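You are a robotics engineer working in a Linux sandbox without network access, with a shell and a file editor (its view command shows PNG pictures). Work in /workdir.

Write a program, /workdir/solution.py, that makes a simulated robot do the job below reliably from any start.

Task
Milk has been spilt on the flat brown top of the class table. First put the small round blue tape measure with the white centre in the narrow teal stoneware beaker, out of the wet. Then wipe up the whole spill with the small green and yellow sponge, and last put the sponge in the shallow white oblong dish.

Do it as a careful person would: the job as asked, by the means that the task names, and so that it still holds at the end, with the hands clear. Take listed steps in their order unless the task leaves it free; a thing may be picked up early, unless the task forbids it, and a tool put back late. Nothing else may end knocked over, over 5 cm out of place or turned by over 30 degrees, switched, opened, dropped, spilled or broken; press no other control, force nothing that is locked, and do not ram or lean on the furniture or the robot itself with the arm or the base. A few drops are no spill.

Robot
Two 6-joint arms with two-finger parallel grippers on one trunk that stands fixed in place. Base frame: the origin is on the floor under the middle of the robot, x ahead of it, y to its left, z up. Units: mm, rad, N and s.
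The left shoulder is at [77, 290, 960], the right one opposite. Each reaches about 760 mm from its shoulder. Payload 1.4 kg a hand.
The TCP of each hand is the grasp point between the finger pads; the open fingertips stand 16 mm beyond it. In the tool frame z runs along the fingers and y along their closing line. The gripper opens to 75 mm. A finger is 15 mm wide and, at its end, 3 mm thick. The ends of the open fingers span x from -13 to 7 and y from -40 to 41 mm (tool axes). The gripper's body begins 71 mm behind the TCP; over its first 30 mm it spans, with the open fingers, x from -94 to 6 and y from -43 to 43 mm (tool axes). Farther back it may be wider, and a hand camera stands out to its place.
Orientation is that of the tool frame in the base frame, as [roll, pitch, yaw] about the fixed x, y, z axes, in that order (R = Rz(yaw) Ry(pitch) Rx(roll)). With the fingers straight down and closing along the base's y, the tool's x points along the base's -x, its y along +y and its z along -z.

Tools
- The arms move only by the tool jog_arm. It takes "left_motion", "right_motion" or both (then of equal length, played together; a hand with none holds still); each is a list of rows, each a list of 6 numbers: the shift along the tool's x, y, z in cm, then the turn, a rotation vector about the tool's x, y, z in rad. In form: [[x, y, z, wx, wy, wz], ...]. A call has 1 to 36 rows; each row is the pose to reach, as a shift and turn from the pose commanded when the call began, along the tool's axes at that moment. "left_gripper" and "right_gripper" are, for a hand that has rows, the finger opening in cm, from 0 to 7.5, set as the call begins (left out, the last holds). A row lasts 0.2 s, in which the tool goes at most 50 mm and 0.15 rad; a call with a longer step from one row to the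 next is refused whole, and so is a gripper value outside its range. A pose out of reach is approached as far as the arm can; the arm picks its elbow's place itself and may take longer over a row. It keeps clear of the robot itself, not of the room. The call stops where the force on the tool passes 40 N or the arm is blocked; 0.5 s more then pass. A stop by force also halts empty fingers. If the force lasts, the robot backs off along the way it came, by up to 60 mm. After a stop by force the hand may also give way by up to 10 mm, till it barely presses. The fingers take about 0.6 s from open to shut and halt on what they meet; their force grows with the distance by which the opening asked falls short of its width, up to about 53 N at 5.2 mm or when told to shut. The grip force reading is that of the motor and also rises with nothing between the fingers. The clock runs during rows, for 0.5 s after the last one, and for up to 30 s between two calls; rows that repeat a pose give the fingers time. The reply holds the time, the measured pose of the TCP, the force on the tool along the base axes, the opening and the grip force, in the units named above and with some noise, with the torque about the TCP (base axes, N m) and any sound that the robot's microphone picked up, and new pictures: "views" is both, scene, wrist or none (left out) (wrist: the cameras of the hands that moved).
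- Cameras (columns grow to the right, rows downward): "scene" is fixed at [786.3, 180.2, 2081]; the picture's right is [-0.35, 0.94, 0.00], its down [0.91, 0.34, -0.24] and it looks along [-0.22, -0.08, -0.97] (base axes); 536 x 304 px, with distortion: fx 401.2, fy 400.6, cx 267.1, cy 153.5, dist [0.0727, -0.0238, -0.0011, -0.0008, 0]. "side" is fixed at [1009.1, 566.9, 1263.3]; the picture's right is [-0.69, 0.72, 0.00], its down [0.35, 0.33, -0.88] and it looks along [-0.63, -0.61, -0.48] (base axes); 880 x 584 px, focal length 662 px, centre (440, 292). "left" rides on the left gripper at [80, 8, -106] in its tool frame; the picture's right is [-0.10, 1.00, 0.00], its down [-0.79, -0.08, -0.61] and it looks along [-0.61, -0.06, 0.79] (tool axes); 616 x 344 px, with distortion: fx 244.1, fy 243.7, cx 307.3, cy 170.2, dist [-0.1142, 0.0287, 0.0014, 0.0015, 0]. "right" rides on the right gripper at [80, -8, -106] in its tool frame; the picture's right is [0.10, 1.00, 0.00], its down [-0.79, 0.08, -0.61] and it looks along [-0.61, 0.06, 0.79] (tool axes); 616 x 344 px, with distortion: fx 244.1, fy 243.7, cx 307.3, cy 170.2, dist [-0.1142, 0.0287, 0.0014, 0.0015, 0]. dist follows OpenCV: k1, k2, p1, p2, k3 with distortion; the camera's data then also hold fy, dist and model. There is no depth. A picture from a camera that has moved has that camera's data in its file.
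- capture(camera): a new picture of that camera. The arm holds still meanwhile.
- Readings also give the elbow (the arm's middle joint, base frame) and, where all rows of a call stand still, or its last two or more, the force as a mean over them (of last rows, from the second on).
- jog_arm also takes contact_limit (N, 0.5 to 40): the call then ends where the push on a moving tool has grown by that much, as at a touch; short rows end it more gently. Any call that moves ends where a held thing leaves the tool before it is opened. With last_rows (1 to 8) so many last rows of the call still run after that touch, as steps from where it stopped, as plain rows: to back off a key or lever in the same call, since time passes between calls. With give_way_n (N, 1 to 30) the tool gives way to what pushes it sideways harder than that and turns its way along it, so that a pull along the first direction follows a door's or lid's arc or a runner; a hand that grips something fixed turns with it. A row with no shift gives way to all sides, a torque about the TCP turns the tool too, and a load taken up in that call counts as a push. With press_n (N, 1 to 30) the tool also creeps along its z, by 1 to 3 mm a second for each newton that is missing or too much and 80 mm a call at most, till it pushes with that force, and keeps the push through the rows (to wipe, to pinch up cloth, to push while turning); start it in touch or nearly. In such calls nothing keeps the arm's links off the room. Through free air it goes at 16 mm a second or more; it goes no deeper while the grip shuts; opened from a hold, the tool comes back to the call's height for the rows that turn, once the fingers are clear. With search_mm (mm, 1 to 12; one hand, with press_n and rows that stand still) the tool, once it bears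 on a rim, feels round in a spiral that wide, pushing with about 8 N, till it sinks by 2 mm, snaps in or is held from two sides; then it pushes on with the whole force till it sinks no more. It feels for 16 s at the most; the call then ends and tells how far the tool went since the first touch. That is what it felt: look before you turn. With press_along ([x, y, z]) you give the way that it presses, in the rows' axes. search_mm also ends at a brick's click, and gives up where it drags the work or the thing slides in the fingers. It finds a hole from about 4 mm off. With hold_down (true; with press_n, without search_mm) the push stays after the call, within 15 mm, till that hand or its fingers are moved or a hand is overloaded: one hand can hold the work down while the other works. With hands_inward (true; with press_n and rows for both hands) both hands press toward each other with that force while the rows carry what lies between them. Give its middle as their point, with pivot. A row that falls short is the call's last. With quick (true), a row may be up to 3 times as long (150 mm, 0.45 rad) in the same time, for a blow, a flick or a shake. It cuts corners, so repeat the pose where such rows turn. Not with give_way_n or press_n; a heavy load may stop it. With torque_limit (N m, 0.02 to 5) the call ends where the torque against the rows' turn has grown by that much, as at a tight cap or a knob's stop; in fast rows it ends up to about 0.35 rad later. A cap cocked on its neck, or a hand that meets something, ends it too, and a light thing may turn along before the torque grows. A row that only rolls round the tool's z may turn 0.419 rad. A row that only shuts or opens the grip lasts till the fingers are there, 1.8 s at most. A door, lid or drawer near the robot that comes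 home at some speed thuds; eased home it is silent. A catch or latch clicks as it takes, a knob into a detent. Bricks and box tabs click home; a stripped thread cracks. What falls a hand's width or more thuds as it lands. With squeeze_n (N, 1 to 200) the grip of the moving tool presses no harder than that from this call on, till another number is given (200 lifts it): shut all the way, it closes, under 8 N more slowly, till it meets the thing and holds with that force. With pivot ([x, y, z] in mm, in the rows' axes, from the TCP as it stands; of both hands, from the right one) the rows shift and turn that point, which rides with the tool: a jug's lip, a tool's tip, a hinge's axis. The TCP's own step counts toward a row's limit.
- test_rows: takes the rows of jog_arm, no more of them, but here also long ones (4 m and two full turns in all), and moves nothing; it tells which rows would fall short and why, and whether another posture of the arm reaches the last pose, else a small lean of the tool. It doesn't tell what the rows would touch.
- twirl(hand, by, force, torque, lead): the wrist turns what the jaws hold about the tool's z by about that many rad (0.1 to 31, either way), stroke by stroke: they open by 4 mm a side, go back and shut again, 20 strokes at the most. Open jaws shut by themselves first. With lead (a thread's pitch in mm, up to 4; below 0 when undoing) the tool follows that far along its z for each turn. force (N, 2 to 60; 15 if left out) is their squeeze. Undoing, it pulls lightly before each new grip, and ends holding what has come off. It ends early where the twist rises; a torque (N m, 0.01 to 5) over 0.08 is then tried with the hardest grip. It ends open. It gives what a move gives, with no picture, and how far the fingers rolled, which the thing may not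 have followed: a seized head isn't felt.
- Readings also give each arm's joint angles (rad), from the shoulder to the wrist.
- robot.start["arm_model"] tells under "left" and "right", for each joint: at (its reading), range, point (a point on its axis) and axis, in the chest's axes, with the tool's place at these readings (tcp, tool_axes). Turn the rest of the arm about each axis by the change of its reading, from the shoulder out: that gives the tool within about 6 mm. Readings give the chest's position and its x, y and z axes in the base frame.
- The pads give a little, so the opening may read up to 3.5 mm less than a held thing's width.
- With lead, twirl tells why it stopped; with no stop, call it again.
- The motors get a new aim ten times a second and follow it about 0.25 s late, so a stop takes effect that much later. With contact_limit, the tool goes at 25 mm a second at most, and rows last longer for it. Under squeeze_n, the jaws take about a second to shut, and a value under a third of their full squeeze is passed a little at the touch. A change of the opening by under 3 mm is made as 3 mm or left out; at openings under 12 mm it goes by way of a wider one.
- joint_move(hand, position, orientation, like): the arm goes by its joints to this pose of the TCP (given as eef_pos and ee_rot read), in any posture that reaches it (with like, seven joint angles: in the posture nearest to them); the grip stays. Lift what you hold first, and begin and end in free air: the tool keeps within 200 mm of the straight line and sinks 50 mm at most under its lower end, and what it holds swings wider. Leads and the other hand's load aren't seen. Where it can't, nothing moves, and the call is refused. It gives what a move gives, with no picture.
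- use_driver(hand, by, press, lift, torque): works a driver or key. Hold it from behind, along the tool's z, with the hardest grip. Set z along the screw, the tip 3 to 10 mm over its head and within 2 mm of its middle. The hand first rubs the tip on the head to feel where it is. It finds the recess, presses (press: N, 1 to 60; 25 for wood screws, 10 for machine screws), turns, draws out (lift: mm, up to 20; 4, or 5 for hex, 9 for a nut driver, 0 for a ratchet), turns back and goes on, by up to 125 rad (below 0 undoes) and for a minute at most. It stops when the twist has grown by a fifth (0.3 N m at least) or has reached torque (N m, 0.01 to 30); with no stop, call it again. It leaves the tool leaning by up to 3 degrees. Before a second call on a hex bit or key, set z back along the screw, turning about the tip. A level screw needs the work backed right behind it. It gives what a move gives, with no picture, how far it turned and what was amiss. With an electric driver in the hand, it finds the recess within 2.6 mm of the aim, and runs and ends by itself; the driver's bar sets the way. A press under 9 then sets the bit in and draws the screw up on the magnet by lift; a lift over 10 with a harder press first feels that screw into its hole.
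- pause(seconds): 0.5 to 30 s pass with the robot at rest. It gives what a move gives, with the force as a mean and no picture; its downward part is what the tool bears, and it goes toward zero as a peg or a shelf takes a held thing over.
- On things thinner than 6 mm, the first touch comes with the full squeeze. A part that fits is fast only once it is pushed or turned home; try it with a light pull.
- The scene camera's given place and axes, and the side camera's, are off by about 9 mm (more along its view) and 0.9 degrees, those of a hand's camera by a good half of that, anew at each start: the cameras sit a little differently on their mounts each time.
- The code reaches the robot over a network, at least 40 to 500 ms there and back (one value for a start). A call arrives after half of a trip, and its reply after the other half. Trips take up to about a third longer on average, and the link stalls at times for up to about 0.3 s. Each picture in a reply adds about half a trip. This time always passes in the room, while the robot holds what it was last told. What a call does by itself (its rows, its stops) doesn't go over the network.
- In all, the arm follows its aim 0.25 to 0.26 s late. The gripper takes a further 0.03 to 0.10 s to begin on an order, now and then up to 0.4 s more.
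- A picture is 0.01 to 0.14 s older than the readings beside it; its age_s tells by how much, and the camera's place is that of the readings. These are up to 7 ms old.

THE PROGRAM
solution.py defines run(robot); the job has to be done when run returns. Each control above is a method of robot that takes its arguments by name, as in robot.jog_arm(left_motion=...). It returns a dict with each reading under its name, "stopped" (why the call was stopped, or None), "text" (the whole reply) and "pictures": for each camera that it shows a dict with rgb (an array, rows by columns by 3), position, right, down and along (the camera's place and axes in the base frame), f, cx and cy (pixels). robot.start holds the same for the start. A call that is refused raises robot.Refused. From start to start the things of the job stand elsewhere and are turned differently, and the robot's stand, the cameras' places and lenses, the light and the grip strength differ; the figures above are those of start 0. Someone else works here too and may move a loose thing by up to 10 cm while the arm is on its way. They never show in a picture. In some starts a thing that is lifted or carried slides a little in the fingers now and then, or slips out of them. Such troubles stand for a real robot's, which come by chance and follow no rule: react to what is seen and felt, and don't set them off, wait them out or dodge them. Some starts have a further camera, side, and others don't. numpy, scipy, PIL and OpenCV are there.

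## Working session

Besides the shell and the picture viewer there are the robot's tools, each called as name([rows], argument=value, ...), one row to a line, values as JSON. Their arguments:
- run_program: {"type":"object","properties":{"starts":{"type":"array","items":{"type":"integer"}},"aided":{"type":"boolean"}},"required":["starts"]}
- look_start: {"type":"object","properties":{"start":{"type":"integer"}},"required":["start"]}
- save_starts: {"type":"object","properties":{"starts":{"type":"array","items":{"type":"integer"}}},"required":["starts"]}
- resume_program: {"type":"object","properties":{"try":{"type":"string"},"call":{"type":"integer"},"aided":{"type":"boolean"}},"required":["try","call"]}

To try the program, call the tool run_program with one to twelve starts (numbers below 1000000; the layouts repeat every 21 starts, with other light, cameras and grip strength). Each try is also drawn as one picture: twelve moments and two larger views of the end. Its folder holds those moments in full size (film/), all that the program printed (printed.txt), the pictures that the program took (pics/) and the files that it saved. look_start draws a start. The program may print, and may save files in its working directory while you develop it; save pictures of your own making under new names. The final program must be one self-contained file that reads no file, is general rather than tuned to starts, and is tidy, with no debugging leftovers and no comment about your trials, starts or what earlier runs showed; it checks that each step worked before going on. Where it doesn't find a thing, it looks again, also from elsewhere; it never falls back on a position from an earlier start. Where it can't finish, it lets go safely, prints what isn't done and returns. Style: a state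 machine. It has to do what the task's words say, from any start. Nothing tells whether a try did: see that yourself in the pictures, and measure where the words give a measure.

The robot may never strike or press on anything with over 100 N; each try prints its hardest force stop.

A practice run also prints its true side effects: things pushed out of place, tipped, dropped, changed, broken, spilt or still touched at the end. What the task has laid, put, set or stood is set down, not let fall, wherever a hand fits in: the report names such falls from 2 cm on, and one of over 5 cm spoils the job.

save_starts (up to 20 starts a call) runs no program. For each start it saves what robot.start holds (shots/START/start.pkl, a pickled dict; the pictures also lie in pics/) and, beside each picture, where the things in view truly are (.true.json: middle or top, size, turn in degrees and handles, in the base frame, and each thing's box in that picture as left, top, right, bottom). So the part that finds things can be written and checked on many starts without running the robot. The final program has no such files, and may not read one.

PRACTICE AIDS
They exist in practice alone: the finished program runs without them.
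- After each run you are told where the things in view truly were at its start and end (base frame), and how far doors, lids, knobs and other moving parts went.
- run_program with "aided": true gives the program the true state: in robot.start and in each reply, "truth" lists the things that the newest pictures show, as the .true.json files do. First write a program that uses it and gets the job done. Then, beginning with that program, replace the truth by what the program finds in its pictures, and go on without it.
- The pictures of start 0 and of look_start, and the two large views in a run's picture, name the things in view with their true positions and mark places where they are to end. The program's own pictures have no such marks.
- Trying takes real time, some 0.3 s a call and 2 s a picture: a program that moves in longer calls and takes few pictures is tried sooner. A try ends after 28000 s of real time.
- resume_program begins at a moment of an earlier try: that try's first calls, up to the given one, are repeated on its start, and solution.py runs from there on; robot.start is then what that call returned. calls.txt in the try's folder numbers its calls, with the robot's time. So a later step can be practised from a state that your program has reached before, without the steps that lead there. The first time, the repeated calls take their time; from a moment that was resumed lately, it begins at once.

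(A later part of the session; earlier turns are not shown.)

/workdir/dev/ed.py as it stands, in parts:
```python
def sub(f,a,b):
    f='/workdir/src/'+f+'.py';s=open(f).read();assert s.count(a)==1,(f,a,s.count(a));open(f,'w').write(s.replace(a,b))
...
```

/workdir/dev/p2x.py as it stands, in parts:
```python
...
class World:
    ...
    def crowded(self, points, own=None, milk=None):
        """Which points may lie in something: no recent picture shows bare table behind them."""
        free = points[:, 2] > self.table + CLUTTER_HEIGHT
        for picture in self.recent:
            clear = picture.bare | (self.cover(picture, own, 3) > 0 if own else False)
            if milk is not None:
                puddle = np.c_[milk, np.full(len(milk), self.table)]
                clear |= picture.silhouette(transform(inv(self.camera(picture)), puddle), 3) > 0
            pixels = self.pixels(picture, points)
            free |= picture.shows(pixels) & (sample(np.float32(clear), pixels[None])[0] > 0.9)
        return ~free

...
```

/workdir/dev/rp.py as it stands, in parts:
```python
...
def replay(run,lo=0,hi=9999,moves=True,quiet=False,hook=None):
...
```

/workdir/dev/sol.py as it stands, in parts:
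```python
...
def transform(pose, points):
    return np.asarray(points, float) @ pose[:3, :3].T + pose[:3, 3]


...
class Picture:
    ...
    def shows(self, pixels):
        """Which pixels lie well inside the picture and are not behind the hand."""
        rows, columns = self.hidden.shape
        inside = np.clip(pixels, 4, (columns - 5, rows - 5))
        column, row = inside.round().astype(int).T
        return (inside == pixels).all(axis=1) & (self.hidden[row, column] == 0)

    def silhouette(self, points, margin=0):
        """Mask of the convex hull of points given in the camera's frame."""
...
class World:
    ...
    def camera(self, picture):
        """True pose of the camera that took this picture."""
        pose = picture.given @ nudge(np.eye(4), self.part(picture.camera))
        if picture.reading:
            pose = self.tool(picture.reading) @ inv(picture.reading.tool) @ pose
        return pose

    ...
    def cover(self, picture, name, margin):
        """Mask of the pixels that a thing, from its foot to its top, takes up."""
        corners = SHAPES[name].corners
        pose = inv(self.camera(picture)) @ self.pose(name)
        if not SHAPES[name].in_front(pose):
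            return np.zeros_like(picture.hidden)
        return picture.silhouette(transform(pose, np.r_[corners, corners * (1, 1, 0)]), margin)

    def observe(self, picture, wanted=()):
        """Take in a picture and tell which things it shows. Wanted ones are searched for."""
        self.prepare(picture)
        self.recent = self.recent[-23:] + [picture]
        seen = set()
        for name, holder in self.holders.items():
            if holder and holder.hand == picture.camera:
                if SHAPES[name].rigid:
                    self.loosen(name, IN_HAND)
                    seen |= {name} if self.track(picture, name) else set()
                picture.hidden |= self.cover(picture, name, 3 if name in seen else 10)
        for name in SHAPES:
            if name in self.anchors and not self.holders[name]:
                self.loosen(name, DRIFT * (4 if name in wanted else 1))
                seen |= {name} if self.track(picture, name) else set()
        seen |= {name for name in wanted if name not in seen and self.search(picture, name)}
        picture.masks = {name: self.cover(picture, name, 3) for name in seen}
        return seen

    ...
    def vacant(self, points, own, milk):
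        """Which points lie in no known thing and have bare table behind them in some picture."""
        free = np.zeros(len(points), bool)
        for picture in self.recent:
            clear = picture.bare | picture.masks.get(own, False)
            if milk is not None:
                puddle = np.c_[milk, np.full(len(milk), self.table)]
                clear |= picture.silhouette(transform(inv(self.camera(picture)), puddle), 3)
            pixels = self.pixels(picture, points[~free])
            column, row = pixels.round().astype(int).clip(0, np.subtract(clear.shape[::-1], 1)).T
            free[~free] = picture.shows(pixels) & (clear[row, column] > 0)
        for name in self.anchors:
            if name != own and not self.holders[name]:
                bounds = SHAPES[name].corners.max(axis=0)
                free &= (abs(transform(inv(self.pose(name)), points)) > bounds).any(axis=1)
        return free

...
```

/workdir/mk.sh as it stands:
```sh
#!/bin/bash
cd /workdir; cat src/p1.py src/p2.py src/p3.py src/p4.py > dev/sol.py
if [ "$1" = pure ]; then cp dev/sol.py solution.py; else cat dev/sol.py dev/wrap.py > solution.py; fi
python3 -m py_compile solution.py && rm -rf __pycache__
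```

```bash
cd /workdir && cat src/p3.py src/p4.py
```

```text
# ---------------------------------------------------------------- the arms

class Setback(Exception):
    """A step went wrong in a way that another attempt may mend."""


class Arm:
    """One arm, moved to true poses in spite of its soft and sticky joints."""
    FRICTION = radians([0.17, 0.65, 0.35, 0.25, 0.4, 0.3])        # by which each joint trails
    STIFFNESS = 1000 * np.array([75.0, 70, 70, 11, 11, 9])        # N mm / rad
    ELBOW, LEAST_BEND = 2, 0.65
    GRIPS = {'tape': (25, 47, 57), 'sponge': (15, EMPTY, 66)}     # squeeze, and range of opening

    def __init__(self, robot, world, hand):
        self.robot, self.world, self.hand = robot, world, hand
        self.chain, self.side = world.chains[hand], 1 if hand == 'left' else -1
        self.reading = Reading.of(robot.start, hand, self.chain)
        self.command = self.reading.tool
        self.lead = np.zeros(6)     # by how much the joints' commands are ahead of them
        self.load = None

    @property
    def pose(self):
        return self.world.tool(self.reading)

    def heading(self, place):
        """Yaw of the line from the arm's base to a place."""
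        return np.arctan2(*(place[:2] - self.chain.points[0, :2])[::-1])

    def joints_for(self, pose):
        offsets = self.world.part(f'{self.hand} joints')
        joints, miss = self.chain.solve(pose, self.chain.rest + offsets, offsets)
        return joints - offsets, miss

    def reaches(self, *poses):
        solutions = (self.joints_for(pose) for pose in poses)
        return all(miss < 1 and joints[self.ELBOW] > self.LEAST_BEND for joints, miss in solutions)

    def send(self, poses, **options):
        """Play commanded poses, and check that nothing stopped the arm or left its hand."""
        rows = [step_between(np.eye(4), inv(self.command) @ pose) * np.repeat([0.1, 1], 3)
                for pose in poses]
        reply = self.robot.jog_arm(**{f'{self.hand}_motion': np.array(rows).tolist()}, **options)
        self.reading = Reading.of(reply, self.hand, self.chain)
        self.command = self.reading.tool if reply['stopped'] else poses[-1]
        if self.load and self.reading.gap < EMPTY:
            raise Setback(f'the {self.load} slipped out of the fingers')
        if reply['stopped']:
            raise Setback(f'the {self.hand} arm stopped: {reply["stopped"]}')
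        return reply

    def move(self, pose, pace=30.0, press=0.0):
        """Go straight to a pose, leading each joint against its friction.

        With press, the joints are also wound up so far that the tool bears down with that force.
        """
        goal = self.joints_for(pose)[0]
        way = step_between(pose, self.pose)
        length = max(norm(way[:3]), 200 * norm(way[3:]))
        if length > 30 or press:
            before = self.joints_for(nudge(pose, way * min(30 / length, 1)))[0]
            lead = np.sign(goal - before) * self.FRICTION * 0.8
        else:
            sense = np.sign(goal - self.reading.joints)
            lead = sense * np.clip(sense * self.lead, 0.5 * self.FRICTION, 0.025)
        aimed = goal + lead - press * self.chain.jacobian(goal)[2] / self.STIFFNESS
        step = step_between(self.command, self.chain.pose(aimed))
        count = int(np.clip(np.ceil(max(norm(step[:3]) / pace, norm(step[3:]) / 0.1)), 1, 33))
        shares = np.r_[np.arange(1, count), count - 0.3, count, count] / count
        self.send([nudge(self.command, share * step) for share in shares])
        self.lead = lead if press else aimed - self.reading.joints

    def settle(self, pose, pace=12.0, tolerance=1.5):
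        """Go to a pose and correct until the tool is there; height counts half."""
        for _ in range(5):
            if norm(step_between(self.pose, pose)[:3] * (1, 1, 0.5)) < tolerance:
                break
            self.move(pose, pace)

    def above_clutter(self, pose):
        rise = self.world.table + CLUTTER_HEIGHT + 30 - pose[2, 3]
        return frame((0, 0, max(rise, 0))) @ pose

    def rise(self):
        if self.above_clutter(self.pose)[2, 3] > self.pose[2, 3] + 10:
            self.move(self.above_clutter(self.pose), 20)

    def travel(self, pose):
        """Go to a pose by a way that passes over everything on the table."""
        self.rise()
        self.move(self.above_clutter(pose))
        if self.above_clutter(pose)[2, 3] > pose[2, 3] + 1:
            self.move(pose, 20)

    def park(self):
        home = aim((330, self.side * 330, self.world.table + 240), 0, 0)
        if norm(step_between(self.pose, home)[:3]) > 30:
            self.travel(home)

    def set_fingers(self, gap, squeeze=200.0):
        rows = 6 if gap == 0 else 3
        self.send([self.command] * rows, squeeze_n=squeeze, **{f'{self.hand}_gripper': gap / 10})

    def grip(self, name):
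        """Shut the fingers as hard as suits this thing, and tell whether they have it."""
        squeeze, narrowest, widest = self.GRIPS[name]
        self.set_fingers(0, squeeze)
        return narrowest < self.reading.gap < widest

    def take(self, name):
        if not self.grip(name):
            self.set_fingers(OPEN)
            raise Setback(f'the fingers missed the {name}')
        held = inv(self.pose) @ self.world.pose(name)
        held = held @ upright((0, 0, 0), np.pi * (held[0, 0] > 0))    # its x away from the camera
        held[1, 3] = 0
        self.world.place(name, held, IN_HAND, holder=self)
        self.load = name

    def release(self, gap):
        """Open the fingers this far; the thing is then expected where it was held."""
        name, self.load = self.load, None
        anchor = frame((0, 0, -self.world.table)) @ self.world.pose(name)
        self.world.place(name, anchor, spread(6, 5))
        self.world.fallen.add(name)
        self.set_fingers(gap)

    def holding(self, pose):
        """The tool's pose at which its load has this pose."""
        return pose @ inv(self.world.relative(self.load))


# ---------------------------------------------------------------- planning

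def backed_off(pose, distance):
    return pose @ frame((0, 0, -distance))


def raised(pose, height):
    return frame((0, 0, height)) @ pose


def hovering(pose):
    return backed_off(raised(pose, 30), 30)


def yaw_of(pose):
    return np.arctan2(pose[1, 0], pose[0, 0])


def tip_at(pose, height):
    """The same tool pose, shifted up or down till the fingers' lowest point is at this height."""
    return raised(pose, height - transform(pose, Fingers(OPEN).points())[:, 2].min())


def best_grasp(world, arm, name, options):
    """Of (cost, pose) pairs, the pose within reach that is cheapest and has room for the hand."""
    costs, grasps = zip(*options)
    fingers = Fingers(OPEN).points()
    for part, weight in ((fingers[fingers[:, 2] > -30], 25), (np.r_[fingers, CAMERA], 8)):
        clearance = world.clearance(grasps, np.r_[part, part - (0, 0, 15)], own=name)
        costs = costs + weight * np.exp(-clearance / 10)
    for index in np.argsort(costs):
        grasp = grasps[index]
        if (transform(grasp, CAMERA)[:, 2].min() > world.table + 10
                and arm.reaches(grasp, backed_off(grasp, STANDOFFS[0]))):
            return grasp
    raise Setback(f'the {name} is out of reach')


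def tape_grasp(world, arm):
    """Across the tape's round side, with the fingertips down at its foot."""
    middle = transform(world.pose('tape'), (0, 0, TAPE_HEIGHT / 2))
    options = []
    for swing, pitch in product(range(-90, 91, 15), (15, 5, 25, 35, 45, 50)):
        pose = aim(middle, arm.heading(middle) + radians(swing), radians(pitch)) @ frame((2, 0, -6))
        cost = abs(swing) / 20 + abs(pitch - 15) / 8
        options.append((cost, tip_at(pose, middle[2] - TAPE_HEIGHT / 2 + 1)))
    return best_grasp(world, arm, 'tape', options)


def sponge_grasp(world, arm):
    """Across the sponge's width, leaning about as far as the reach to the dish will ask for."""
    sponge = world.pose('sponge')
    options = []
    for flip, pitch in product((0, np.pi), (42, 46, 36, 30, 22)):
        facing = sponge @ upright((0, 0, 0), flip)
        cost = abs(pitch - 42) / 3 + 4 * (1 - np.cos(yaw_of(facing) - arm.heading(sponge[:3, 3])))
        options.append((cost, facing @ tip_at(aim((-4, 0, 0), 0, radians(pitch)), 11)))
    return best_grasp(world, arm, 'sponge', options)


def tape_release(world, arm):
    """Tool pose with the tape as deep in the beaker as leaves the fingers room to let go."""
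    beaker = world.pose('beaker')[:3, 3]
    held = world.relative('tape')
    middle = transform(held, (0, 0, TAPE_HEIGHT / 2))
    points = np.r_[Fingers(arm.reading.gap + LET_GO).points(), transform(held, SHAPES['tape'].corners)]
    for pitch in radians(range(15, 61, 2)):
        lean = aim((0, 0, 0), arm.heading(beaker), pitch)
        for depth in range(60, -11, -2):
            pose = frame((0, 0, -depth)) @ lean @ frame(-middle)
            x, y, z = transform(pose, points).T
            if ((z > 3) | (np.hypot(x, y) < BEAKER_MOUTH + 0.16 * z - 2.5)).all():
                break
        pose = frame(beaker + (0, 0, BEAKER_HEIGHT)) @ pose
        if arm.reaches(pose, raised(pose, 20)):
            return pose
    raise Setback('the beaker is out of reach')


def sponge_release(world, arm):
    """Tool pose with the sponge lengthwise on the dish's floor, as level as the reach allows."""
    dish = world.pose('dish')
    yaw = yaw_of(dish) + np.pi * (np.cos(yaw_of(dish) - arm.heading(dish[:3, 3])) < 0)
    for tilt, short in product(radians(range(0, 19, 3)), (0, 6, 12)):
        near_end = frame((-short - SPONGE_SIZE[0] / 2, 0, DISH_FLOOR), turn([0, -tilt, 0]))
        pose = arm.holding(upright(dish[:3, 3], yaw) @ near_end @ frame((SPONGE_SIZE[0] / 2, 0, 0)))
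        if arm.reaches(pose, raised(pose, 20)):
            return pose
    raise Setback('the dish is out of reach')


def wiping_lanes(world, arm, milk):
    """Pairs of sponge poses: the ends of overlapping strokes across the milk, short of any thing."""
    middle = np.r_[(milk.min(axis=0) + milk.max(axis=0)) / 2, world.table]
    patch = upright(middle, arm.heading(middle))
    flat = transform(inv(patch), np.c_[milk, np.full(len(milk), world.table)])
    (near, right, _), (far, left, _) = flat.min(axis=0), flat.max(axis=0)
    footprint = slab(*SPONGE_SIZE[:2], 10, 6)
    count = int(np.ceil((far - near) / 35))
    lanes = []
    for x in near + (np.arange(count) + 0.5) * (far - near) / count:
        stops = [patch @ frame((x, y, 0)) for y in np.arange(right - 20, left + 21, 4)]
        blocked = world.clearance(stops, footprint, milk=milk) < 9
        runs = [list(run) for bad, run in groupby(range(len(stops)), blocked.item) if not bad]
        run = [stops[index] for index in max(runs, key=len, default=[])]
        if len(run) > 5 and arm.reaches(arm.holding(run[0]), arm.holding(run[-1])):
            lanes.append((run[-1], run[0]))
    if not lanes:
        raise Setback('there is no room to wipe')
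    return lanes


def viewpoint(world, arm, spot, swing=0.0, side=0):
    """A tool pose within reach from which the hand's camera sees a spot on the table.

    With side, the hand keeps to the left (1) or right (-1), so that its load hides nothing.
    """
    spot = np.r_[spot[:2], world.table + 20]
    offset = frame((40, 165 * side, -150) if side else (0, 0, -190))
    for pitch in radians(range(20 if arm.load else -10, 66, 5)):
        pose = arm.above_clutter(aim(spot, arm.heading(spot) + swing, pitch) @ offset)
        if arm.reaches(pose):
            return pose
    return None


def overlap(one, other):
    """Shared area of two convex outlines against that of the larger."""
    return cv2.intersectConvexConvex(one, other)[0] / max(map(cv2.contourArea, (one, other)))


# ---------------------------------------------------------------- the job

class State(Enum):
    SURVEY = auto()
    PICK_TAPE = auto()
    PUT_TAPE = auto()
    CHECK_TAPE = auto()
    FIND_SPILL = auto()
    PICK_SPONGE = auto()
    WIPE = auto()
    CHECK_SPILL = auto()
    PUT_SPONGE = auto()
    CHECK_SPONGE = auto()
    RECOVER = auto()
    GIVE_UP = auto()
    FINISH = auto()


class Job:
    """The state machine: each state is the method of its name, which returns the next state."""
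    STEPS = {'tape': 'the tape measure is not in the beaker',
             'milk': 'the milk is not wiped up',
             'sponge': 'the sponge is not in the dish'}
    SETBACKS = 14
    WIPES = 3

    def __init__(self, robot):
        start = robot.start
        chest = frame(start['chest position'], np.transpose(start['chest axes']))
        self.robot = robot
        self.world = World({hand: Chain(start['arm_model'][hand], chest) for hand in HANDS})
        self.arms = {hand: Arm(robot, self.world, hand) for hand in HANDS}
        self.arm = self.arms['right']    # the one at work
        self.milk = None                 # outline of the spill
        self.picked_at = None            # tool pose at which the load was taken up
        self.missed_at = dict.fromkeys(SHAPES, np.inf)    # where a close look missed a thing
        self.done = set()
        self.setbacks = self.wipes = 0

    def run(self):
        state = State.SURVEY
        while state:
            try:
                state = getattr(self, state.name.lower())()
            except (Setback, self.robot.Refused) as trouble:
                print(f'{state.name}: {trouble}')
                self.setbacks += 1
                if state is State.FINISH:
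                    state = None
                elif state is State.GIVE_UP:
                    state = State.FINISH
                else:
                    state = State.RECOVER if self.setbacks < self.SETBACKS else State.GIVE_UP
        for step, complaint in self.STEPS.items():
            if step not in self.done:
                print(f'Not done: {complaint}.')

    # ---- looking

    def look(self, *wanted):
        """Take a picture with the working hand; tell which things it shows."""
        arm = self.arm
        reply = arm.send([arm.command], views='wrist')
        return self.world.observe(Picture(arm.hand, reply, arm.reading), wanted)

    def look_down(self, *wanted):
        """The same with the camera over the scene."""
        return self.world.observe(Picture('scene', self.robot.capture(camera='scene')), wanted)

    def unknown(self):
        return [name for name in SHAPES if name not in self.world.anchors and name not in self.done]

    def work_at(self, *places):
        """Make the arm on the side of these places the working one, and park the other."""
        if not self.arm.load:
            hand = 'left' if np.mean([place[1] for place in places]) > 0 else 'right'
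            self.arms['right' if hand == 'left' else 'left'].park()
            self.arm = self.arms[hand]

    def roam(self, near=None):
        """Bring a hand's camera to one viewpoint after another: round near, then all over."""
        aside = self.arm.side if self.arm.load == 'sponge' else 0
        views = [] if near is None else [(near, 0, aside), (near, 0.5, -aside), (near, -0.5, aside)]
        sweep = [(np.array([x, self.arm.side * y]), 0, 0)
                 for y, x in product((80, 250, -80, -250), (620, 470))]
        for spot, swing, side in views + sweep:
            if spot is not near:
                self.work_at(spot)
            pose = viewpoint(self.world, self.arm, spot, swing, side)
            if pose is not None:
                self.arm.travel(pose)
                yield

    def find(self, name):
        near = self.world.pose(name)[:2, 3] if name in self.world.anchors else None
        for _ in self.roam(near):
            if name in self.look(*dict.fromkeys([name] + self.unknown())):
                return
        raise Setback(f'the {name} is not to be seen')

    def place_of(self, name):
        if name not in self.world.anchors:
            self.find(name)
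        return self.world.pose(name)[:3, 3]

    def confirm(self, name, pose, leeway):
        """Check that a thing is still about where it was when this pose for the tool was planned.

        One that is hard to make out from close by is trusted once it was found again on its place.
        """
        before = self.world.pose(name)
        if name not in self.look(name) and norm(before[:3, 3] - self.missed_at[name]) > 8:
            self.missed_at[name] = before[:3, 3]
            raise Setback(f'the {name} is not seen where it was')
        moved = self.world.pose(name) @ inv(before)
        if norm((moved @ pose - pose)[:2, 3]) > leeway:
            raise Setback(f'the {name} has moved')

    def pick(self, name, plan):
        """Close in on a thing along the fingers, looking at it on each stage, and lift it."""
        arm, world = self.arm, self.world
        self.find(name)
        grasp = inv(world.pose(name)) @ plan(world, arm)
        arm.travel(backed_off(world.pose(name) @ grasp, STANDOFFS[0]))
        for distance in STANDOFFS:
            pose = world.pose(name) @ grasp
            arm.settle(backed_off(pose, distance), tolerance=1.5 + distance / 15)
            self.confirm(name, pose, 5 + distance / 6)
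        arm.settle(world.pose(name) @ grasp, tolerance=2.5)
        self.picked_at = arm.pose
        arm.take(name)
        arm.rise()

    def set_down(self, pose):
        """Lower the load till the tool has this pose, and let go of it.

        The fingers draw straight up and shut: if they meet the thing, it has come along.
        """
        arm, name = self.arm, self.arm.load
        arm.settle(raised(pose, 14))
        arm.move(pose, 6)
        arm.release(OPEN)
        for _ in range(3):
            released = arm.pose
            for height in (15, 30, 45):
                arm.move(raised(released, height), 4)
            stuck = arm.grip(name)
            if stuck:
                arm.move(pose, 6)
            arm.set_fingers(OPEN)
            if not stuck:
                return
        raise Setback(f'the {name} sticks between the fingers')

    # ---- the states

    def survey(self):
        self.world.observe(Picture('scene', self.robot.start), self.unknown())
        for hand, arm in self.arms.items():
            self.world.observe(Picture(hand, self.robot.start, arm.reading), self.unknown())
        self.work_at(self.place_of('tape'))
        self.place_of('beaker')
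        return State.PICK_TAPE

    def pick_tape(self):
        self.work_at(self.place_of('beaker'), self.place_of('tape'))
        self.pick('tape', tape_grasp)
        return State.PUT_TAPE

    def put_tape(self):
        arm, world = self.arm, self.world
        arm.travel(backed_off(tape_release(world, arm), 130))
        if 'beaker' not in self.look('beaker'):
            self.find('beaker')
            raise Setback('the beaker had moved')
        arm.travel(hovering(tape_release(world, arm)))
        self.confirm('beaker', arm.pose, 12)
        arm.settle(raised(tape_release(world, arm), 22), pace=6)
        self.confirm('beaker', arm.pose, 5)
        pose = tape_release(world, arm)
        for height in (11, 1):
            arm.move(raised(pose, height), 5)
        self.confirm('beaker', pose, 5)
        arm.release(arm.reading.gap + LET_GO)
        world.forget('tape')
        arm.set_fingers(40)
        arm.move(raised(pose, 25), 10)
        arm.move(backed_off(arm.pose, 60))
        arm.set_fingers(OPEN)
        return State.CHECK_TAPE

    def check_tape(self):
        self.arm.park()
        self.look_down('tape')
        picture, world = self.world.recent[-1], self.world
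        mouth = transform(world.pose('beaker'), ring(BEAKER_MOUTH, BEAKER_HEIGHT))
        mouth = picture.silhouette(transform(inv(world.camera(picture)), mouth)) > 0
        if np.mean(blueness(picture.red, picture.blue, picture.light)[mouth] > 0.12) < 0.1:
            self.find('tape')
            return State.PICK_TAPE
        if 'tape' in world.anchors:
            world.forget('tape')
        self.done.add('tape')
        return State.FIND_SPILL

    def find_spill(self):
        """The spill is a white patch that lies flat: two viewpoints put it on the same place."""
        world = self.world
        self.work_at(self.place_of('sponge'), self.place_of('dish'))
        self.look_down()
        self.look()
        earlier = world.recent[-2:]
        first = [outline for picture in earlier for outline in world.puddles(picture)[:1]]
        for _ in self.roam(max(first, key=cv2.contourArea).mean(axis=0) if first else None):
            self.look('dish')
            for outline in world.puddles(world.recent[-1])[:1]:
                others = [other for picture in earlier for other in world.puddles(picture)]
                if any(overlap(outline, other) > 0.7 for other in others):
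                    self.milk = outline
                    return State.PICK_SPONGE
            earlier.append(world.recent[-1])
        raise Setback('the spill is not to be seen')

    def pick_sponge(self):
        self.work_at(self.place_of('sponge'), self.place_of('dish'), self.milk.mean(axis=0))
        self.pick('sponge', sponge_grasp)
        return State.PUT_SPONGE if self.wiping_is_over() else State.CHECK_SPILL

    def wiping_is_over(self):
        return 'milk' in self.done or self.wipes == self.WIPES

    def wipe(self):
        arm = self.arm
        lanes = wiping_lanes(self.world, arm, self.milk)
        start = arm.holding(lanes[0][0])
        arm.travel(raised(start, 25))
        arm.move(start, 8, press=WIPING_FORCE)
        drag = np.zeros((2, 3))
        for lane in lanes + lanes[::-1]:
            for end in (1, 0):
                pose = arm.holding(lane[end])
                arm.move(frame(drag[end]) @ pose, 12, press=WIPING_FORCE)
                drag[end, :2] = np.clip(drag[end] + 0.7 * (pose - arm.pose)[:3, 3], -25, 25)[:2]
        arm.move(raised(start, 25), 12)
        self.wipes += 1
        return State.CHECK_SPILL

    def check_spill(self):
        pictures = []
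        for side in (-self.arm.side, self.arm.side):
            pose = viewpoint(self.world, self.arm, self.milk.mean(axis=0), side=side)
            if pose is not None:
                self.arm.travel(pose)
                self.look()
                pictures.append(self.world.recent[-1])
        if self.world.film(pictures, self.milk) < 40 and self.wipes:
            self.done.add('milk')
        return State.PUT_SPONGE if self.wiping_is_over() else State.WIPE

    def put_sponge(self):
        arm, world = self.arm, self.world
        self.find('dish')
        arm.travel(backed_off(raised(sponge_release(world, arm), 70), 30))
        self.confirm('dish', arm.pose, 12)
        self.set_down(sponge_release(world, arm))
        return State.CHECK_SPONGE

    def check_sponge(self):
        next(self.roam(self.place_of('dish')))
        seen = self.look('sponge', 'dish')
        self.arm.park()
        seen |= self.look_down('sponge', 'dish')
        for name in ('sponge', 'dish'):
            if name not in seen:
                self.find(name)
        on_dish = inv(self.world.pose('dish')) @ self.world.pose('sponge')
        foot = transform(on_dish, slab(*SPONGE_SIZE[:2], 8.4, 0))
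        if (abs(foot[:, :2]) > np.divide(DISH_INSIDE, 2) + 3).any():
            raise Setback('the sponge does not lie inside the dish')
        self.done.add('sponge')
        return State.FINISH

    def recover(self):
        """Get the hand clear, see what it still has, and go on with the first step not done."""
        arm, world = self.arm, self.world
        if arm.load and arm.reading.gap > EMPTY:
            arm.grip(arm.load)
        lost = arm.load if arm.reading.gap <= EMPTY else None
        if lost:
            arm.release(OPEN)
            world.place(lost, upright(world.pose(lost)[:3, 3] * (1, 1, 0), yaw_of(world.pose(lost))), FALLEN)
        arm.rise()
        if not arm.load and arm.reading.gap < OPEN - 3:
            arm.set_fingers(OPEN)
        if 'tape' not in self.done:
            if arm.load:
                return State.PUT_TAPE
            return State.CHECK_TAPE if lost or 'tape' not in world.anchors else State.PICK_TAPE
        if self.milk is None:
            return State.FIND_SPILL
        if not arm.load:
            if lost:
                self.find('sponge')
            return State.PICK_SPONGE
        return State.PUT_SPONGE if self.wiping_is_over() else State.CHECK_SPILL

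    def give_up(self):
        """Set a load down again where it was taken up."""
        if self.arm.load:
            self.arm.travel(raised(self.picked_at, 20))
            self.set_down(self.picked_at)
        return State.FINISH

    def finish(self):
        self.arm.park()


def run(robot):
    Job(robot).run()
```

```bash
cd /workdir && cat dev/wrap.py dev/rp.py dev/ed.py dev/sum.py; ls runs | tail -20
```

```text
import pickle as _pk
_run = run
class _Rec:
    def __init__(s, r): s.r = r; s.start = r.start; s.Refused = r.Refused; s.log = [('start', {}, r.start)]
    def __getattr__(s, n):
        def f(**k):
            try: rep = getattr(s.r, n)(**k)
            except s.r.Refused as e:
                s.log.append((n, k, str(e))); raise
            s.log.append((n, k, rep)); return rep
        return f
def run(robot):
    r = _Rec(robot)
    try: _run(r)
    finally:
        _pk.dump(r.log, open('calls.pkl', 'wb')); print(len(r.log), 'calls', r.log[-1][2].get('time') if isinstance(r.log[-1][2], dict) else '')
"""replay a recorded try open-loop, with a trace: rp.py RUN [first last]"""
import sys,glob,pickle,time
sys.path.insert(0,'/workdir/dev')
import sol
from sol import *
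np.set_printoptions(precision=1,suppress=True,linewidth=220)
NM={'tape':'tape measure','beaker':'stoneware beaker','sponge':'sponge','dish':'wool soap dish'}
class End(BaseException): pass
class Fake:
    class Refused(Exception): pass
    def __init__(s,log): s.log=log;s.start=log[0][2];s.i=0;s.T={};s.note(s.start);s.dev=0
    def note(s,r):
        s.fresh={t['name']:t for t in r.get('truth',[])} if r.get('pictures') else {};s.T.update(s.fresh)
    def __getattr__(s,n):
        def f(**k):
            s.i+=1
            if s.i>=len(s.log) or s.log[s.i][0]!=n: raise End
            _,k0,r=s.log[s.i]
            if set(k0)!=set(k): print('DIVERGED at',s.i,set(k0),set(k));raise End
            if isinstance(r,str): raise s.Refused(r)
            s.note(r);return r
        return f
def replay(run,lo=0,hi=9999,moves=True,quiet=False,hook=None):
    f=glob.glob(f'/workdir/runs/{run}/calls.pkl')[0];R=Fake(pickle.load(open(f,'rb')));job=Job(R);w=job.world;last={}
    P=lambda *a:(not quiet) and lo<=R.i<=hi and print(f'{R.i:3d}',*a)
    def wrap(o,n,g): f0=getattr(o,n);setattr(o,n,lambda *a,**k:g(f0,*a,**k))
    s0=World.sight
    def sight(self,p,n,margin=None):
        sg=s0(self,p,n,margin)
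        if margin is None or (sg and (not last.get(n) or sg.support>last[n].support)): last[n]=sg
        return sg
    World.sight=sight
    def obs(f0,p,wanted=()):
        last.clear();seen=f0(p,wanted);out='';p.call=R.i;p.sightings=dict(last);p.seen=seen
        for n in SHAPES:
            sg=last.get(n)
            if not sg and n not in wanted: continue
            s=f"{sg.visible:.1f}/{sg.support:.2f}/{sg.colour:.1f}" if sg else '-';e=''
            if n in seen and NM[n] in R.T:
                t=R.T[NM[n]];e=transform(w.pose(n),(0,0,{'tape':8,'beaker':43,'sponge':16,'dish':6}[n]))-t.get('centre',t.get('top'))
            out+=f" |{n[:2].upper() if n in seen else n[:2]} {s} {e}"
        P('   look',p.camera[0],out)
        if hook: hook(job,R,p)
        return seen
    wrap(w,'observe',obs)
    def mv(a):
        def g(f0,pose,pace=30.,press=0.):
            try: f0(pose,pace,press)
            finally:
                e=step_between(pose,a.pose);z=pose[:3,2]
                if moves: P(f"{R.log[min(R.i,len(R.log)-1)][2].get('time',0):5.1f}",a.hand[0],pose[:3,3].round(),f'y{np.degrees(np.arctan2(-pose[0,1],pose[1,1])):.0f} p{np.degrees(np.arccos(-z[2])):.0f}','err',e[:3],np.degrees(e[3:]).round(),'gap',a.reading.gap,f'press {press}' if press else '')
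        return g
    for a in job.arms.values(): wrap(a,'move',mv(a))
    for st in State: wrap(job,st.name.lower(),lambda f0,n=st.name:(P('==',n),f0())[1])
    def film(f0,*a): v=f0(*a);P('   film',v);return v
    wrap(w,'film',film)
    try: job.run()
    except End: pass
    finally: World.sight=s0
    return job,R
if __name__=='__main__':
    a=[x for x in sys.argv[2:] if x!='-m'];replay(sys.argv[1],*map(int,a),moves='-m' not in sys.argv)
def sub(f,a,b):
    f='/workdir/src/'+f+'.py';s=open(f).read();assert s.count(a)==1,(f,a,s.count(a));open(f,'w').write(s.replace(a,b))
def between(f,a,b,new):
    """replace from the start of a up to (not including) b"""
    f='/workdir/src/'+f+'.py';s=open(f).read();assert s.count(a)==1,(f,a,s.count(a));i=s.index(a);j=s.index(b,i+1) if b else len(s);open(f,'w').write(s[:i]+new+s[j:])
"""per run: truth-based events. sum.py RUNPREFIX"""
import functools;print=functools.partial(print,end='')
import sys,glob,pickle,numpy as np
np.set_printoptions(precision=0,suppress=True,linewidth=200)
NM={'tape':'tape measure','beaker':'stoneware beaker','sponge':'sponge','dish':'wool soap dish'}
for d in sorted(glob.glob(f'/workdir/runs/{sys.argv[1]}*')):
    try: L=pickle.load(open(d+'/calls.pkl','rb'))
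    except Exception as e: print(d,e);continue
    print('\n##',d.split('/')[-1],len(L),end='')
    last={};lastrel={}
    for i,(n,k,r) in enumerate(L):
        if isinstance(r,str): print(' |',i,'REFUSED',r[:150]);continue
        if r.get('stopped'): print(' |',i,'STOP',r['stopped'][:150])
        for s,nm in NM.items():
            t=[x for x in r.get('truth',[]) if x['name']==nm]
            if not t: continue
            t=t[0];p=np.array(t.get('top') if s=='dish' else t['centre'],float) if (s!='dish' or 'top' in t) else None
            if p is None: continue
            h={'tape':'right','sponge':'left'}.get(s)
            if h and h+'_eef_pos' not in r: continue
            held=h and 12<r[h+'_finger_gap']<{'tape':53.5,'sponge':45}[s] and np.linalg.norm(p-r[h+'_eef_pos'])<45
            if held:
                from scipy.spatial.transform import Rotation as Ro
                rel=Ro.from_euler('xyz',r[h+'_ee_rot']).inv().apply(p-r[h+'_eef_pos'])
                if s in lastrel and np.linalg.norm((rel-lastrel[s])*(1,0,1))>(5 if s=='tape' else 11): print(' |',i,s,'slid',rel-lastrel[s],'gap',r[h+'_finger_gap'])
                lastrel[s]=rel
            else:
                if s in lastrel: print(' |',i,s,'released at',p,'from',last[s]);del lastrel[s]
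                elif s in last and np.linalg.norm(p-last[s])>2.5: print(' |',i,s,'moved',last[s],'->',p)
            last[s]=p
016_start16
016_start17
016_start18
016_start20
017_start19
017_start21
017_start22
017_start24
017_start25
017_start26
017_start35
017_start36
017_start40
017_start43
017_start47
017_start52
018_start35
018_start52
018_start7
018_start9
```

```bash
cd /workdir/dev && python3 - <<'E'
from ed import *
sub('p2',"picture.masks = {name: self.cover(picture, name, 3) for name in seen}","picture.masks = {name: self.cover(picture, name, 3) > 0 for name in seen}")
sub('p2',"clear |= picture.silhouette(transform(inv(self.camera(picture)), puddle), 3)","clear |= picture.silhouette(transform(inv(self.camera(picture)), puddle), 3) > 0")
sub('p2',"free[~free] = picture.shows(pixels) & (clear[row, column] > 0)","free[~free] = picture.shows(pixels) & clear[row, column]")
E
cd .. && ./mk.sh && cd dev && cat > t13.py <<'E'
import sys,time
from rp import *
import sol
f0=sol.wiping_lanes
def g(world,arm,milk):
    t=time.time();L=f0(world,arm,milk)
    print(' milk',milk.min(0),milk.max(0),'t',round(time.time()-t,1))
    for a,b in L: print('   ',a[:2,3],b[:2,3],round(norm(a[:2,3]-b[:2,3])))
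    return L
sol.wiping_lanes=g
for r in sys.argv[1:]:
    print(r);replay(r,quiet=True)
E
python3 t13.py 018_start7 018_start9 018_start35 018_start52
```

```text
018_start7
PICK_TAPE: the tape is not seen where it was
 milk [516.9 204.1] [612.9 275.9] t 0.1
    [541.4 298.2] [528.6 190.9] 108
    [571.8 294.6] [559.1 187.3] 108
    [602.3 291. ] [591.9 203.6] 88
018_start9
PUT_TAPE: the beaker is not seen where it was
 milk [508.4 183. ] [607.6 257.7] t 0.1
    [536.1 278.9] [519.1 172.2] 108
    [567.1 273.9] [550.  167.3] 108
    [598. 269.] [584.1 182.1] 88
018_start35
 milk [507.  194.9] [603.8 268. ] t 0.1
    [532.4 290. ] [517.6 183. ] 108
    [563.  285.8] [548.2 178.8] 108
    [593.5 281.5] [582.  198.3] 84
018_start52
PUT_TAPE: the beaker is not seen where it was
 milk [510.4 203.1] [611.4 277.5] t 0.1
    [535.7 301.4] [522.5 190.2] 112
    [567.9 297.5] [554.6 186.3] 112
    [600.  293.7] [589.6 206.3] 88
```

run_program(starts=[7,9,35,52,18,2], aided=true)

```text
start 7: the program ran to its end; ended at 212 s after 102 calls; force stops 0; side effects: none; picture: runs/019_start7/film.png
truly, at the start (base frame, mm): tape measure middle [411.0, -158.0, 748.0], turned 11.0 degrees; stoneware beaker middle [650.0, -50.0, 783.0], turned 0.0 degrees; sponge middle [510.0, 70.0, 756.0]; wool soap dish top [710.0, 100.0, 746.0], turned 0.0 degrees; cotton reel middle [479.0, -67.0, 763.0], turned -25.0 degrees; marker pen middle [585.0, -73.0, 749.0], turned -60.0 degrees; punch needle pack middle [552.0, -211.0, 752.0], turned -35.0 degrees
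truly, at the end (base frame, mm): tape measure middle [649.0, -50.0, 759.0], turned 28.0 degrees; stoneware beaker middle [650.0, -50.0, 783.0], turned 0.0 degrees; sponge middle [705.0, 98.0, 762.0]; wool soap dish top [710.0, 100.0, 746.0], turned 0.0 degrees; punch needle pack middle [552.0, -211.0, 752.0], turned -35.0 degrees; cotton reel middle [479.0, -67.0, 763.0], turned -25.0 degrees; yarn ball middle [699.0, -285.0, 780.0], turned -15.0 degrees; yarn ball middle [674.0, -175.0, 780.0], turned 10.0 degrees; marker pen middle [585.0, -73.0, 749.0], turned -60.0 degrees
truly, parts that move: straw mobile turns from -90 (shut) to 90 (open) degrees: 0 at the start, 0 to 0 on the way, 0 at the end
103 calls None

start 9: the program ran to its end; ended at 240 s after 111 calls; force stops 0; side effects: none; picture: runs/019_start9/film.png
truly, at the start (base frame, mm): tape measure middle [391.0, -162.0, 748.0], turned 97.0 degrees; stoneware beaker middle [650.0, -50.0, 783.0], turned 0.0 degrees; sponge middle [510.0, 70.0, 756.0]; wool soap dish top [710.0, 100.0, 746.0], turned 0.0 degrees; cotton reel middle [479.0, -67.0, 763.0], turned -25.0 degrees; punch needle pack middle [552.0, -211.0, 752.0], turned -35.0 degrees; marker pen middle [585.0, -73.0, 749.0], turned -60.0 degrees; yarn ball middle [674.0, -175.0, 780.0], turned 10.0 degrees
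truly, at the end (base frame, mm): tape measure middle [650.0, -50.0, 759.0], turned 120.0 degrees; stoneware beaker middle [650.0, -50.0, 783.0], turned 0.0 degrees; sponge middle [701.0, 97.0, 762.0]; wool soap dish top [710.0, 100.0, 746.0], turned 0.0 degrees; punch needle pack middle [552.0, -211.0, 752.0], turned -35.0 degrees; cotton reel middle [482.0, -70.0, 763.0], turned -23.0 degrees; yarn ball middle [699.0, -285.0, 780.0], turned -15.0 degrees; yarn ball middle [674.0, -175.0, 780.0], turned 10.0 degrees; marker pen middle [585.0, -73.0, 749.0], turned -60.0 degrees
truly, parts that move: straw mobile turns from -90 (shut) to 90 (open) degrees: 0 at the start, 0 to 0 on the way, 0 at the end
PICK_TAPE: the tape is not seen where it was
112 calls None

start 35: the program ran to its end; ended at 211 s after 98 calls; force stops 0; side effects: none; picture: runs/019_start35/film.png
truly, at the start (base frame, mm): tape measure middle [406.0, -180.0, 748.0], turned -39.0 degrees; stoneware beaker middle [650.0, -50.0, 783.0], turned 0.0 degrees; sponge middle [510.0, 70.0, 756.0]; wool soap dish top [710.0, 100.0, 746.0], turned 0.0 degrees; cotton reel middle [479.0, -67.0, 763.0], turned -25.0 degrees; punch needle pack middle [552.0, -211.0, 752.0], turned -35.0 degrees
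truly, at the end (base frame, mm): tape measure middle [649.0, -50.0, 759.0], turned -22.0 degrees; stoneware beaker middle [650.0, -50.0, 783.0], turned 0.0 degrees; sponge middle [706.0, 97.0, 762.0]; wool soap dish top [710.0, 100.0, 746.0], turned 0.0 degrees; punch needle pack middle [552.0, -211.0, 752.0], turned -35.0 degrees; cotton reel middle [479.0, -67.0, 763.0], turned -25.0 degrees; yarn ball middle [699.0, -285.0, 780.0], turned -15.0 degrees; yarn ball middle [674.0, -175.0, 780.0], turned 10.0 degrees; marker pen middle [585.0, -73.0, 749.0], turned -60.0 degrees
truly, parts that move: straw mobile turns from -90 (shut) to 90 (open) degrees: 0 at the start, 0 to 0 on the way, 0 at the end
99 calls None

start 52: the program ran to its end; ended at 203 s after 103 calls; force stops 0; side effects: none; picture: runs/019_start52/film.png
truly, at the start (base frame, mm): tape measure middle [404.0, -189.0, 748.0], turned 96.0 degrees; stoneware beaker middle [650.0, -50.0, 783.0], turned 0.0 degrees; sponge middle [510.0, 70.0, 756.0]; wool soap dish top [710.0, 100.0, 746.0], turned 0.0 degrees; cotton reel middle [479.0, -67.0, 763.0], turned -25.0 degrees; punch needle pack middle [552.0, -211.0, 752.0], turned -35.0 degrees; marker pen middle [585.0, -73.0, 749.0], turned -60.0 degrees; yarn ball middle [674.0, -175.0, 780.0], turned 10.0 degrees
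truly, at the end (base frame, mm): tape measure middle [650.0, -50.0, 761.0], turned 92.0 degrees; stoneware beaker middle [650.0, -50.0, 783.0], turned 0.0 degrees; sponge middle [702.0, 97.0, 762.0]; wool soap dish top [710.0, 100.0, 746.0], turned 0.0 degrees; punch needle pack middle [552.0, -211.0, 752.0], turned -35.0 degrees; cotton reel middle [479.0, -67.0, 763.0], turned -25.0 degrees; yarn ball middle [699.0, -285.0, 780.0], turned -15.0 degrees; yarn ball middle [674.0, -175.0, 780.0], turned 10.0 degrees; marker pen middle [585.0, -73.0, 749.0], turned -60.0 degrees
truly, parts that move: straw mobile turns from -90 (shut) to 90 (open) degrees: 0 at the start, 0 to 0 on the way, 0 at the end
104 calls None

start 18: the program ran to its end; ended at 195 s after 95 calls; force stops 0; side effects: none; picture: runs/019_start18/film.png
truly, at the start (base frame, mm): tape measure middle [391.0, -172.0, 748.0], turned 94.0 degrees; stoneware beaker middle [650.0, -50.0, 783.0], turned 0.0 degrees; sponge middle [510.0, 70.0, 756.0]; wool soap dish top [710.0, 100.0, 746.0], turned 0.0 degrees; cotton reel middle [479.0, -67.0, 763.0], turned -25.0 degrees; punch needle pack middle [552.0, -211.0, 752.0], turned -35.0 degrees
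truly, at the end (base frame, mm): tape measure middle [650.0, -49.0, 759.0], turned 111.0 degrees; stoneware beaker middle [650.0, -50.0, 783.0], turned 0.0 degrees; sponge middle [710.0, 98.0, 762.0]; wool soap dish top [710.0, 100.0, 746.0], turned 0.0 degrees; punch needle pack middle [552.0, -211.0, 752.0], turned -35.0 degrees; cotton reel middle [479.0, -67.0, 763.0], turned -25.0 degrees; yarn ball middle [699.0, -285.0, 780.0], turned -15.0 degrees; yarn ball middle [674.0, -175.0, 780.0], turned 10.0 degrees; marker pen middle [585.0, -73.0, 749.0], turned -60.0 degrees
truly, parts that move: straw mobile turns from -90 (shut) to 90 (open) degrees: 0 at the start, 0 to 0 on the way, 0 at the end
96 calls None

start 2: the program ran to its end; ended at 235 s after 108 calls; force stops 0; side effects: none; picture: runs/019_start2/film.png
truly, at the start (base frame, mm): tape measure middle [416.0, -160.0, 748.0], turned -4.0 degrees; stoneware beaker middle [650.0, -50.0, 783.0], turned 0.0 degrees; sponge middle [510.0, 70.0, 756.0]; wool soap dish top [710.0, 100.0, 746.0], turned 0.0 degrees; cotton reel middle [479.0, -67.0, 763.0], turned -25.0 degrees; punch needle pack middle [552.0, -211.0, 752.0], turned -35.0 degrees
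truly, at the end (base frame, mm): tape measure middle [649.0, -50.0, 758.0], turned -27.0 degrees; stoneware beaker middle [650.0, -50.0, 783.0], turned 0.0 degrees; sponge middle [701.0, 96.0, 762.0]; wool soap dish top [710.0, 100.0, 746.0], turned 0.0 degrees; punch needle pack middle [552.0, -211.0, 752.0], turned -35.0 degrees; cotton reel middle [479.0, -67.0, 763.0], turned -25.0 degrees; yarn ball middle [699.0, -285.0, 780.0], turned -15.0 degrees; yarn ball middle [674.0, -175.0, 780.0], turned 10.0 degrees; marker pen middle [585.0, -73.0, 749.0], turned -60.0 degrees
truly, parts that move: straw mobile turns from -90 (shut) to 90 (open) degrees: 0 at the start, 0 to 0 on the way, 0 at the end
PICK_TAPE: the tape is not seen where it was
PUT_SPONGE: the dish is not seen where it was
109 calls None
```

```bash
cd /workdir && cp dev/sol.py dev/good_019.py && cd dev && python3 sum.py 019; echo; python3 rp.py 019_start9 0 40
```

```text
## 019_start18 96 | 29 tape released at [650. -49. 759.] from [645. -51. 824.] | 85 sponge released at [710.  98. 762.] from [709.  98. 766.]
## 019_start2 109 | 10 tape moved [ 416. -160.  748.] -> [ 438. -110.  748.] | 39 tape released at [649. -50. 758.] from [647. -52. 825.] | 98 sponge released at [701.  96. 762.] from [700.  97. 773.]
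## 019_start35 99 | 28 tape released at [649. -50. 759.] from [645. -50. 815.] | 88 sponge released at [706.  97. 762.] from [705.  97. 767.]
## 019_start52 104 | 34 tape released at [650. -50. 761.] from [647. -51. 832.] | 93 sponge released at [702.  97. 762.] from [700.  98. 766.]
## 019_start7 103 | 32 tape released at [649. -50. 759.] from [647. -50. 823.] | 92 sponge released at [705.  98. 762.] from [704.  98. 770.]
## 019_start9 112 | 8 tape moved [ 391. -162.  748.] -> [ 415. -102.  748.] | 24 tape slid [11.  5.  4.] gap 51.4 | 33 tape released at [650. -50. 759.] from [648. -52. 827.] | 101 sponge released at [701.  97. 762.] from [700.  97. 769.]
  0 == SURVEY
  0    look s  |SP 1.0/1.00/1.0 [4.6 7.2 1. ] |DI 1.0/1.00/1.0 [3.3 2.2 1. ] |BE 1.0/0.76/1.0 [0.6 3.7 1. ] |ta 1.0/0.72/0.9 
  0    look l  |SP 0.8/0.98/1.0 [-5.6  0.6 -0.9] |DI 0.4/1.00/1.0 [-7.  -3.2 -0.9] |TA 1.0/0.94/0.9 [-8.8  1.8 -0.9]
  0    look r  |SP 0.4/1.00/1.0 [-5.7  0.7 -2.9] |BE 0.4/0.96/1.0 [-8.1 -3.  -2.9] |TA 1.0/1.00/0.9 [-10.6   1.8  -2.9]
  1   3.2 l [330. 330. 977.] y-0 p0 err [ 2.  -0.1  2.1] [ 0. -0. -0.] gap 75.1 
  1 == PICK_TAPE
  2   5.4 r [ 396. -154.  946.] y24 p5 err [-0.3  0.6  0.3] [ 0. -0. -0.] gap 75.1 
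  3    look r  |BE 0.4/0.89/1.0 [-12.9  -4.8  -3.8] |TA 1.0/1.00/0.9 [-16.5   0.2  -3.8]
  4   9.9 r [ 360. -156.  900.] y-21 p5 err [-0.6  1.3 -0.5] [-0.  0.  0.] gap 75.1 
  5    look r  |SP 1.0/1.00/1.0 [-14.7  -6.5  -3.2] |DI 0.9/0.98/1.0 [-15.7 -12.3  -5.3] |TA 1.0/1.00/0.9 [-18.7  -3.8  -3.4]
  6  13.7 r [ 363. -162.  831.] y-22 p5 err [0.5 1.  0.8] [-0. -0.  0.] gap 75.1 
  7    look r  |SP 0.9/1.00/1.0 [-16.4  -6.8  -1.4] |DI 0.8/0.98/1.0 [-17.5 -12.8  -3.6] |TA 1.0/1.00/0.9 [-20.5  -3.1  -1.6]
  8  16.9 r [ 365. -163.  788.] y-22 p5 err [1.6 0.2 0.9] [-0. -0.  0.] gap 75.1 
  9    look r  |SP 0.6/1.00/1.0 [-17.   -7.   -1.2] |DI 0.8/0.96/1.0 [-17.8 -13.   -3.4] |ta - 
PICK_TAPE: the tape is not seen where it was
  9 == RECOVER
 10  20.3 r [ 367. -163.  869.] y-22 p5 err [-1.9  0.2 -2.8] [0. 0. 0.] gap 75.1 
 10 == PICK_TAPE
 11  23.4 r [ 385. -158.  948.] y24 p5 err [-0.5 -0.3  0.1] [-0.  0.  0.] gap 75.1 
 12    look r  |BE 0.4/0.77/1.0 [-22.  -10.2  -1.7] |TA 1.0/1.00/0.9 [-20.2  -2.9  -1.7]
 13  27.2 r [ 352. -105.  899.] y0 p15 err [ 0.1 -0.4 -1.3] [-0.  0.  0.] gap 75.1 
 14    look r  |SP 0.8/1.00/1.0 [-19.5  -8.5  -1.1] |DI 0.2/1.00/1.0 [-20.4 -14.4  -3.4] |BE 0.7/0.82/1.0 [-24.4 -11.9  -1.4] |TA 1.0/0.99/0.9 [-22.1  -5.6  -1.3]
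 15  31.0 r [ 369. -107.  831.] y-0 p15 err [-0.   1.4  1.4] [ 0. -0.  0.] gap 75.1 
 16    look r  |SP 0.7/0.98/1.0 [-19.7  -9.1  -0.6] |be 0.4/0.62/1.0  |TA 1.0/1.00/0.9 [-22.6  -6.6  -0.9]
 17  34.3 r [ 380. -108.  788.] y-1 p15 err [-1.6 -0.2 -0.9] [-0. -0. -0.] gap 75.1 
 18    look r  |SP 0.7/1.00/1.0 [-19.9  -9.3  -0.5] |TA 1.0/1.00/0.9 [-22.6  -6.5  -0.7]
 19  37.3 r [ 389. -108.  755.] y-2 p15 err [-1.3 -0.1  1.5] [-0. -0.  0.] gap 75.1 
 20  38.7 r [ 389. -108.  755.] y-2 p15 err [-1.1 -0.1  1.1] [-0.  0.  0.] gap 75.1 
 21    look r  |SP 0.5/0.92/1.0 [-20.5  -9.5  -0.7] |TA 1.0/1.00/0.9 [-23.1  -6.5  -0.8]
 23  45.8 r [ 390. -108.  869.] y-1 p15 err [-1.5 -0.6 -3.8] [-0.  1.  0.] gap 51.4 
 23 == PUT_TAPE
 24  48.3 r [551. -94. 935.] y23 p35 err [0.4 0.6 1.3] [ 0. -0.  0.] gap 51.4 
 25    look r  |SP 0.6/1.00/1.0 [-19.1  -9.3   0.3] |DI 1.0/0.85/1.0 [-20.9 -14.6  -1.8] |BE 1.0/0.76/1.0 [-23.2 -12.5   0.2] |TA 0.7/1.00/0.9 [-20.4  -9.9   0.2]
 26  51.4 r [606. -71. 885.] y23 p35 err [-1.7  0.8  0.5] [0. 0. 0.] gap 51.4 
 27    look r  |sp 0.2/1.00/1.0  |DI 0.9/0.81/0.9 [-18.6 -12.6  -2.5] |BE 0.8/0.78/1.0 [-20.6  -9.6  -0.5] |TA 0.7/1.00/0.9 [-16.7  -6.9  -1.4]
 28  55.2 r [624. -62. 853.] y23 p35 err [ 0.2 -1.4  0. ] [-0. -0.  0.] gap 51.4 
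 29    look r  |DI 0.9/0.82/0.9 [-16.6 -11.1  -3. ] |BE 0.8/0.82/1.0 [-17.8  -7.6  -1. ] |TA 0.7/1.00/0.9 [-13.5  -5.6  -2.2]
 30  57.9 r [626. -60. 842.] y23 p37 err [ -3.4  -2.  -10.4] [-1.  1. -0.] gap 51.4 
 31  59.3 r [626. -60. 832.] y23 p37 err [ 0.3 -1.1  0.5] [-0.  0.  0.] gap 51.4 
 32    look r  |DI 0.8/0.79/0.9 [-16.2 -10.7  -3. ] |BE 0.7/0.81/1.0 [-18.2  -8.3  -1.1] |TA 0.7/0.76/0.9 [-11.5  -4.9   0.3]
 35  65.5 r [626. -60. 856.] y23 p37 err [1.8 0.9 5.9] [ 0. -1.  0.] gap 40.3 
 36  67.1 r [595. -73. 909.] y23 p38 err [-2.  -0.7 -2.4] [-0.  1.  0.] gap 40.3 
 37 == CHECK_TAPE
 38  72.7 r [ 330. -330.  979.] y-0 p0 err [0.  1.2 0.9] [ 0. -0.  0.] gap 75.1 
 39    look s  |SP 1.0/1.00/1.0 [-15.6  -7.3  -1. ] |DI 1.0/1.00/1.0 [-16.2 -11.4  -1.1] |be 1.0/0.53/1.0  |ta 1.0/0.56/0.9 
 39 == FIND_SPILL
 40    look s  |SP 1.0/1.00/1.0 [-15.4  -7.4  -1.1] |DI 1.0/1.00/1.0 [-16.3 -11.8  -1.1] |be 1.0/0.50/1.0 
```

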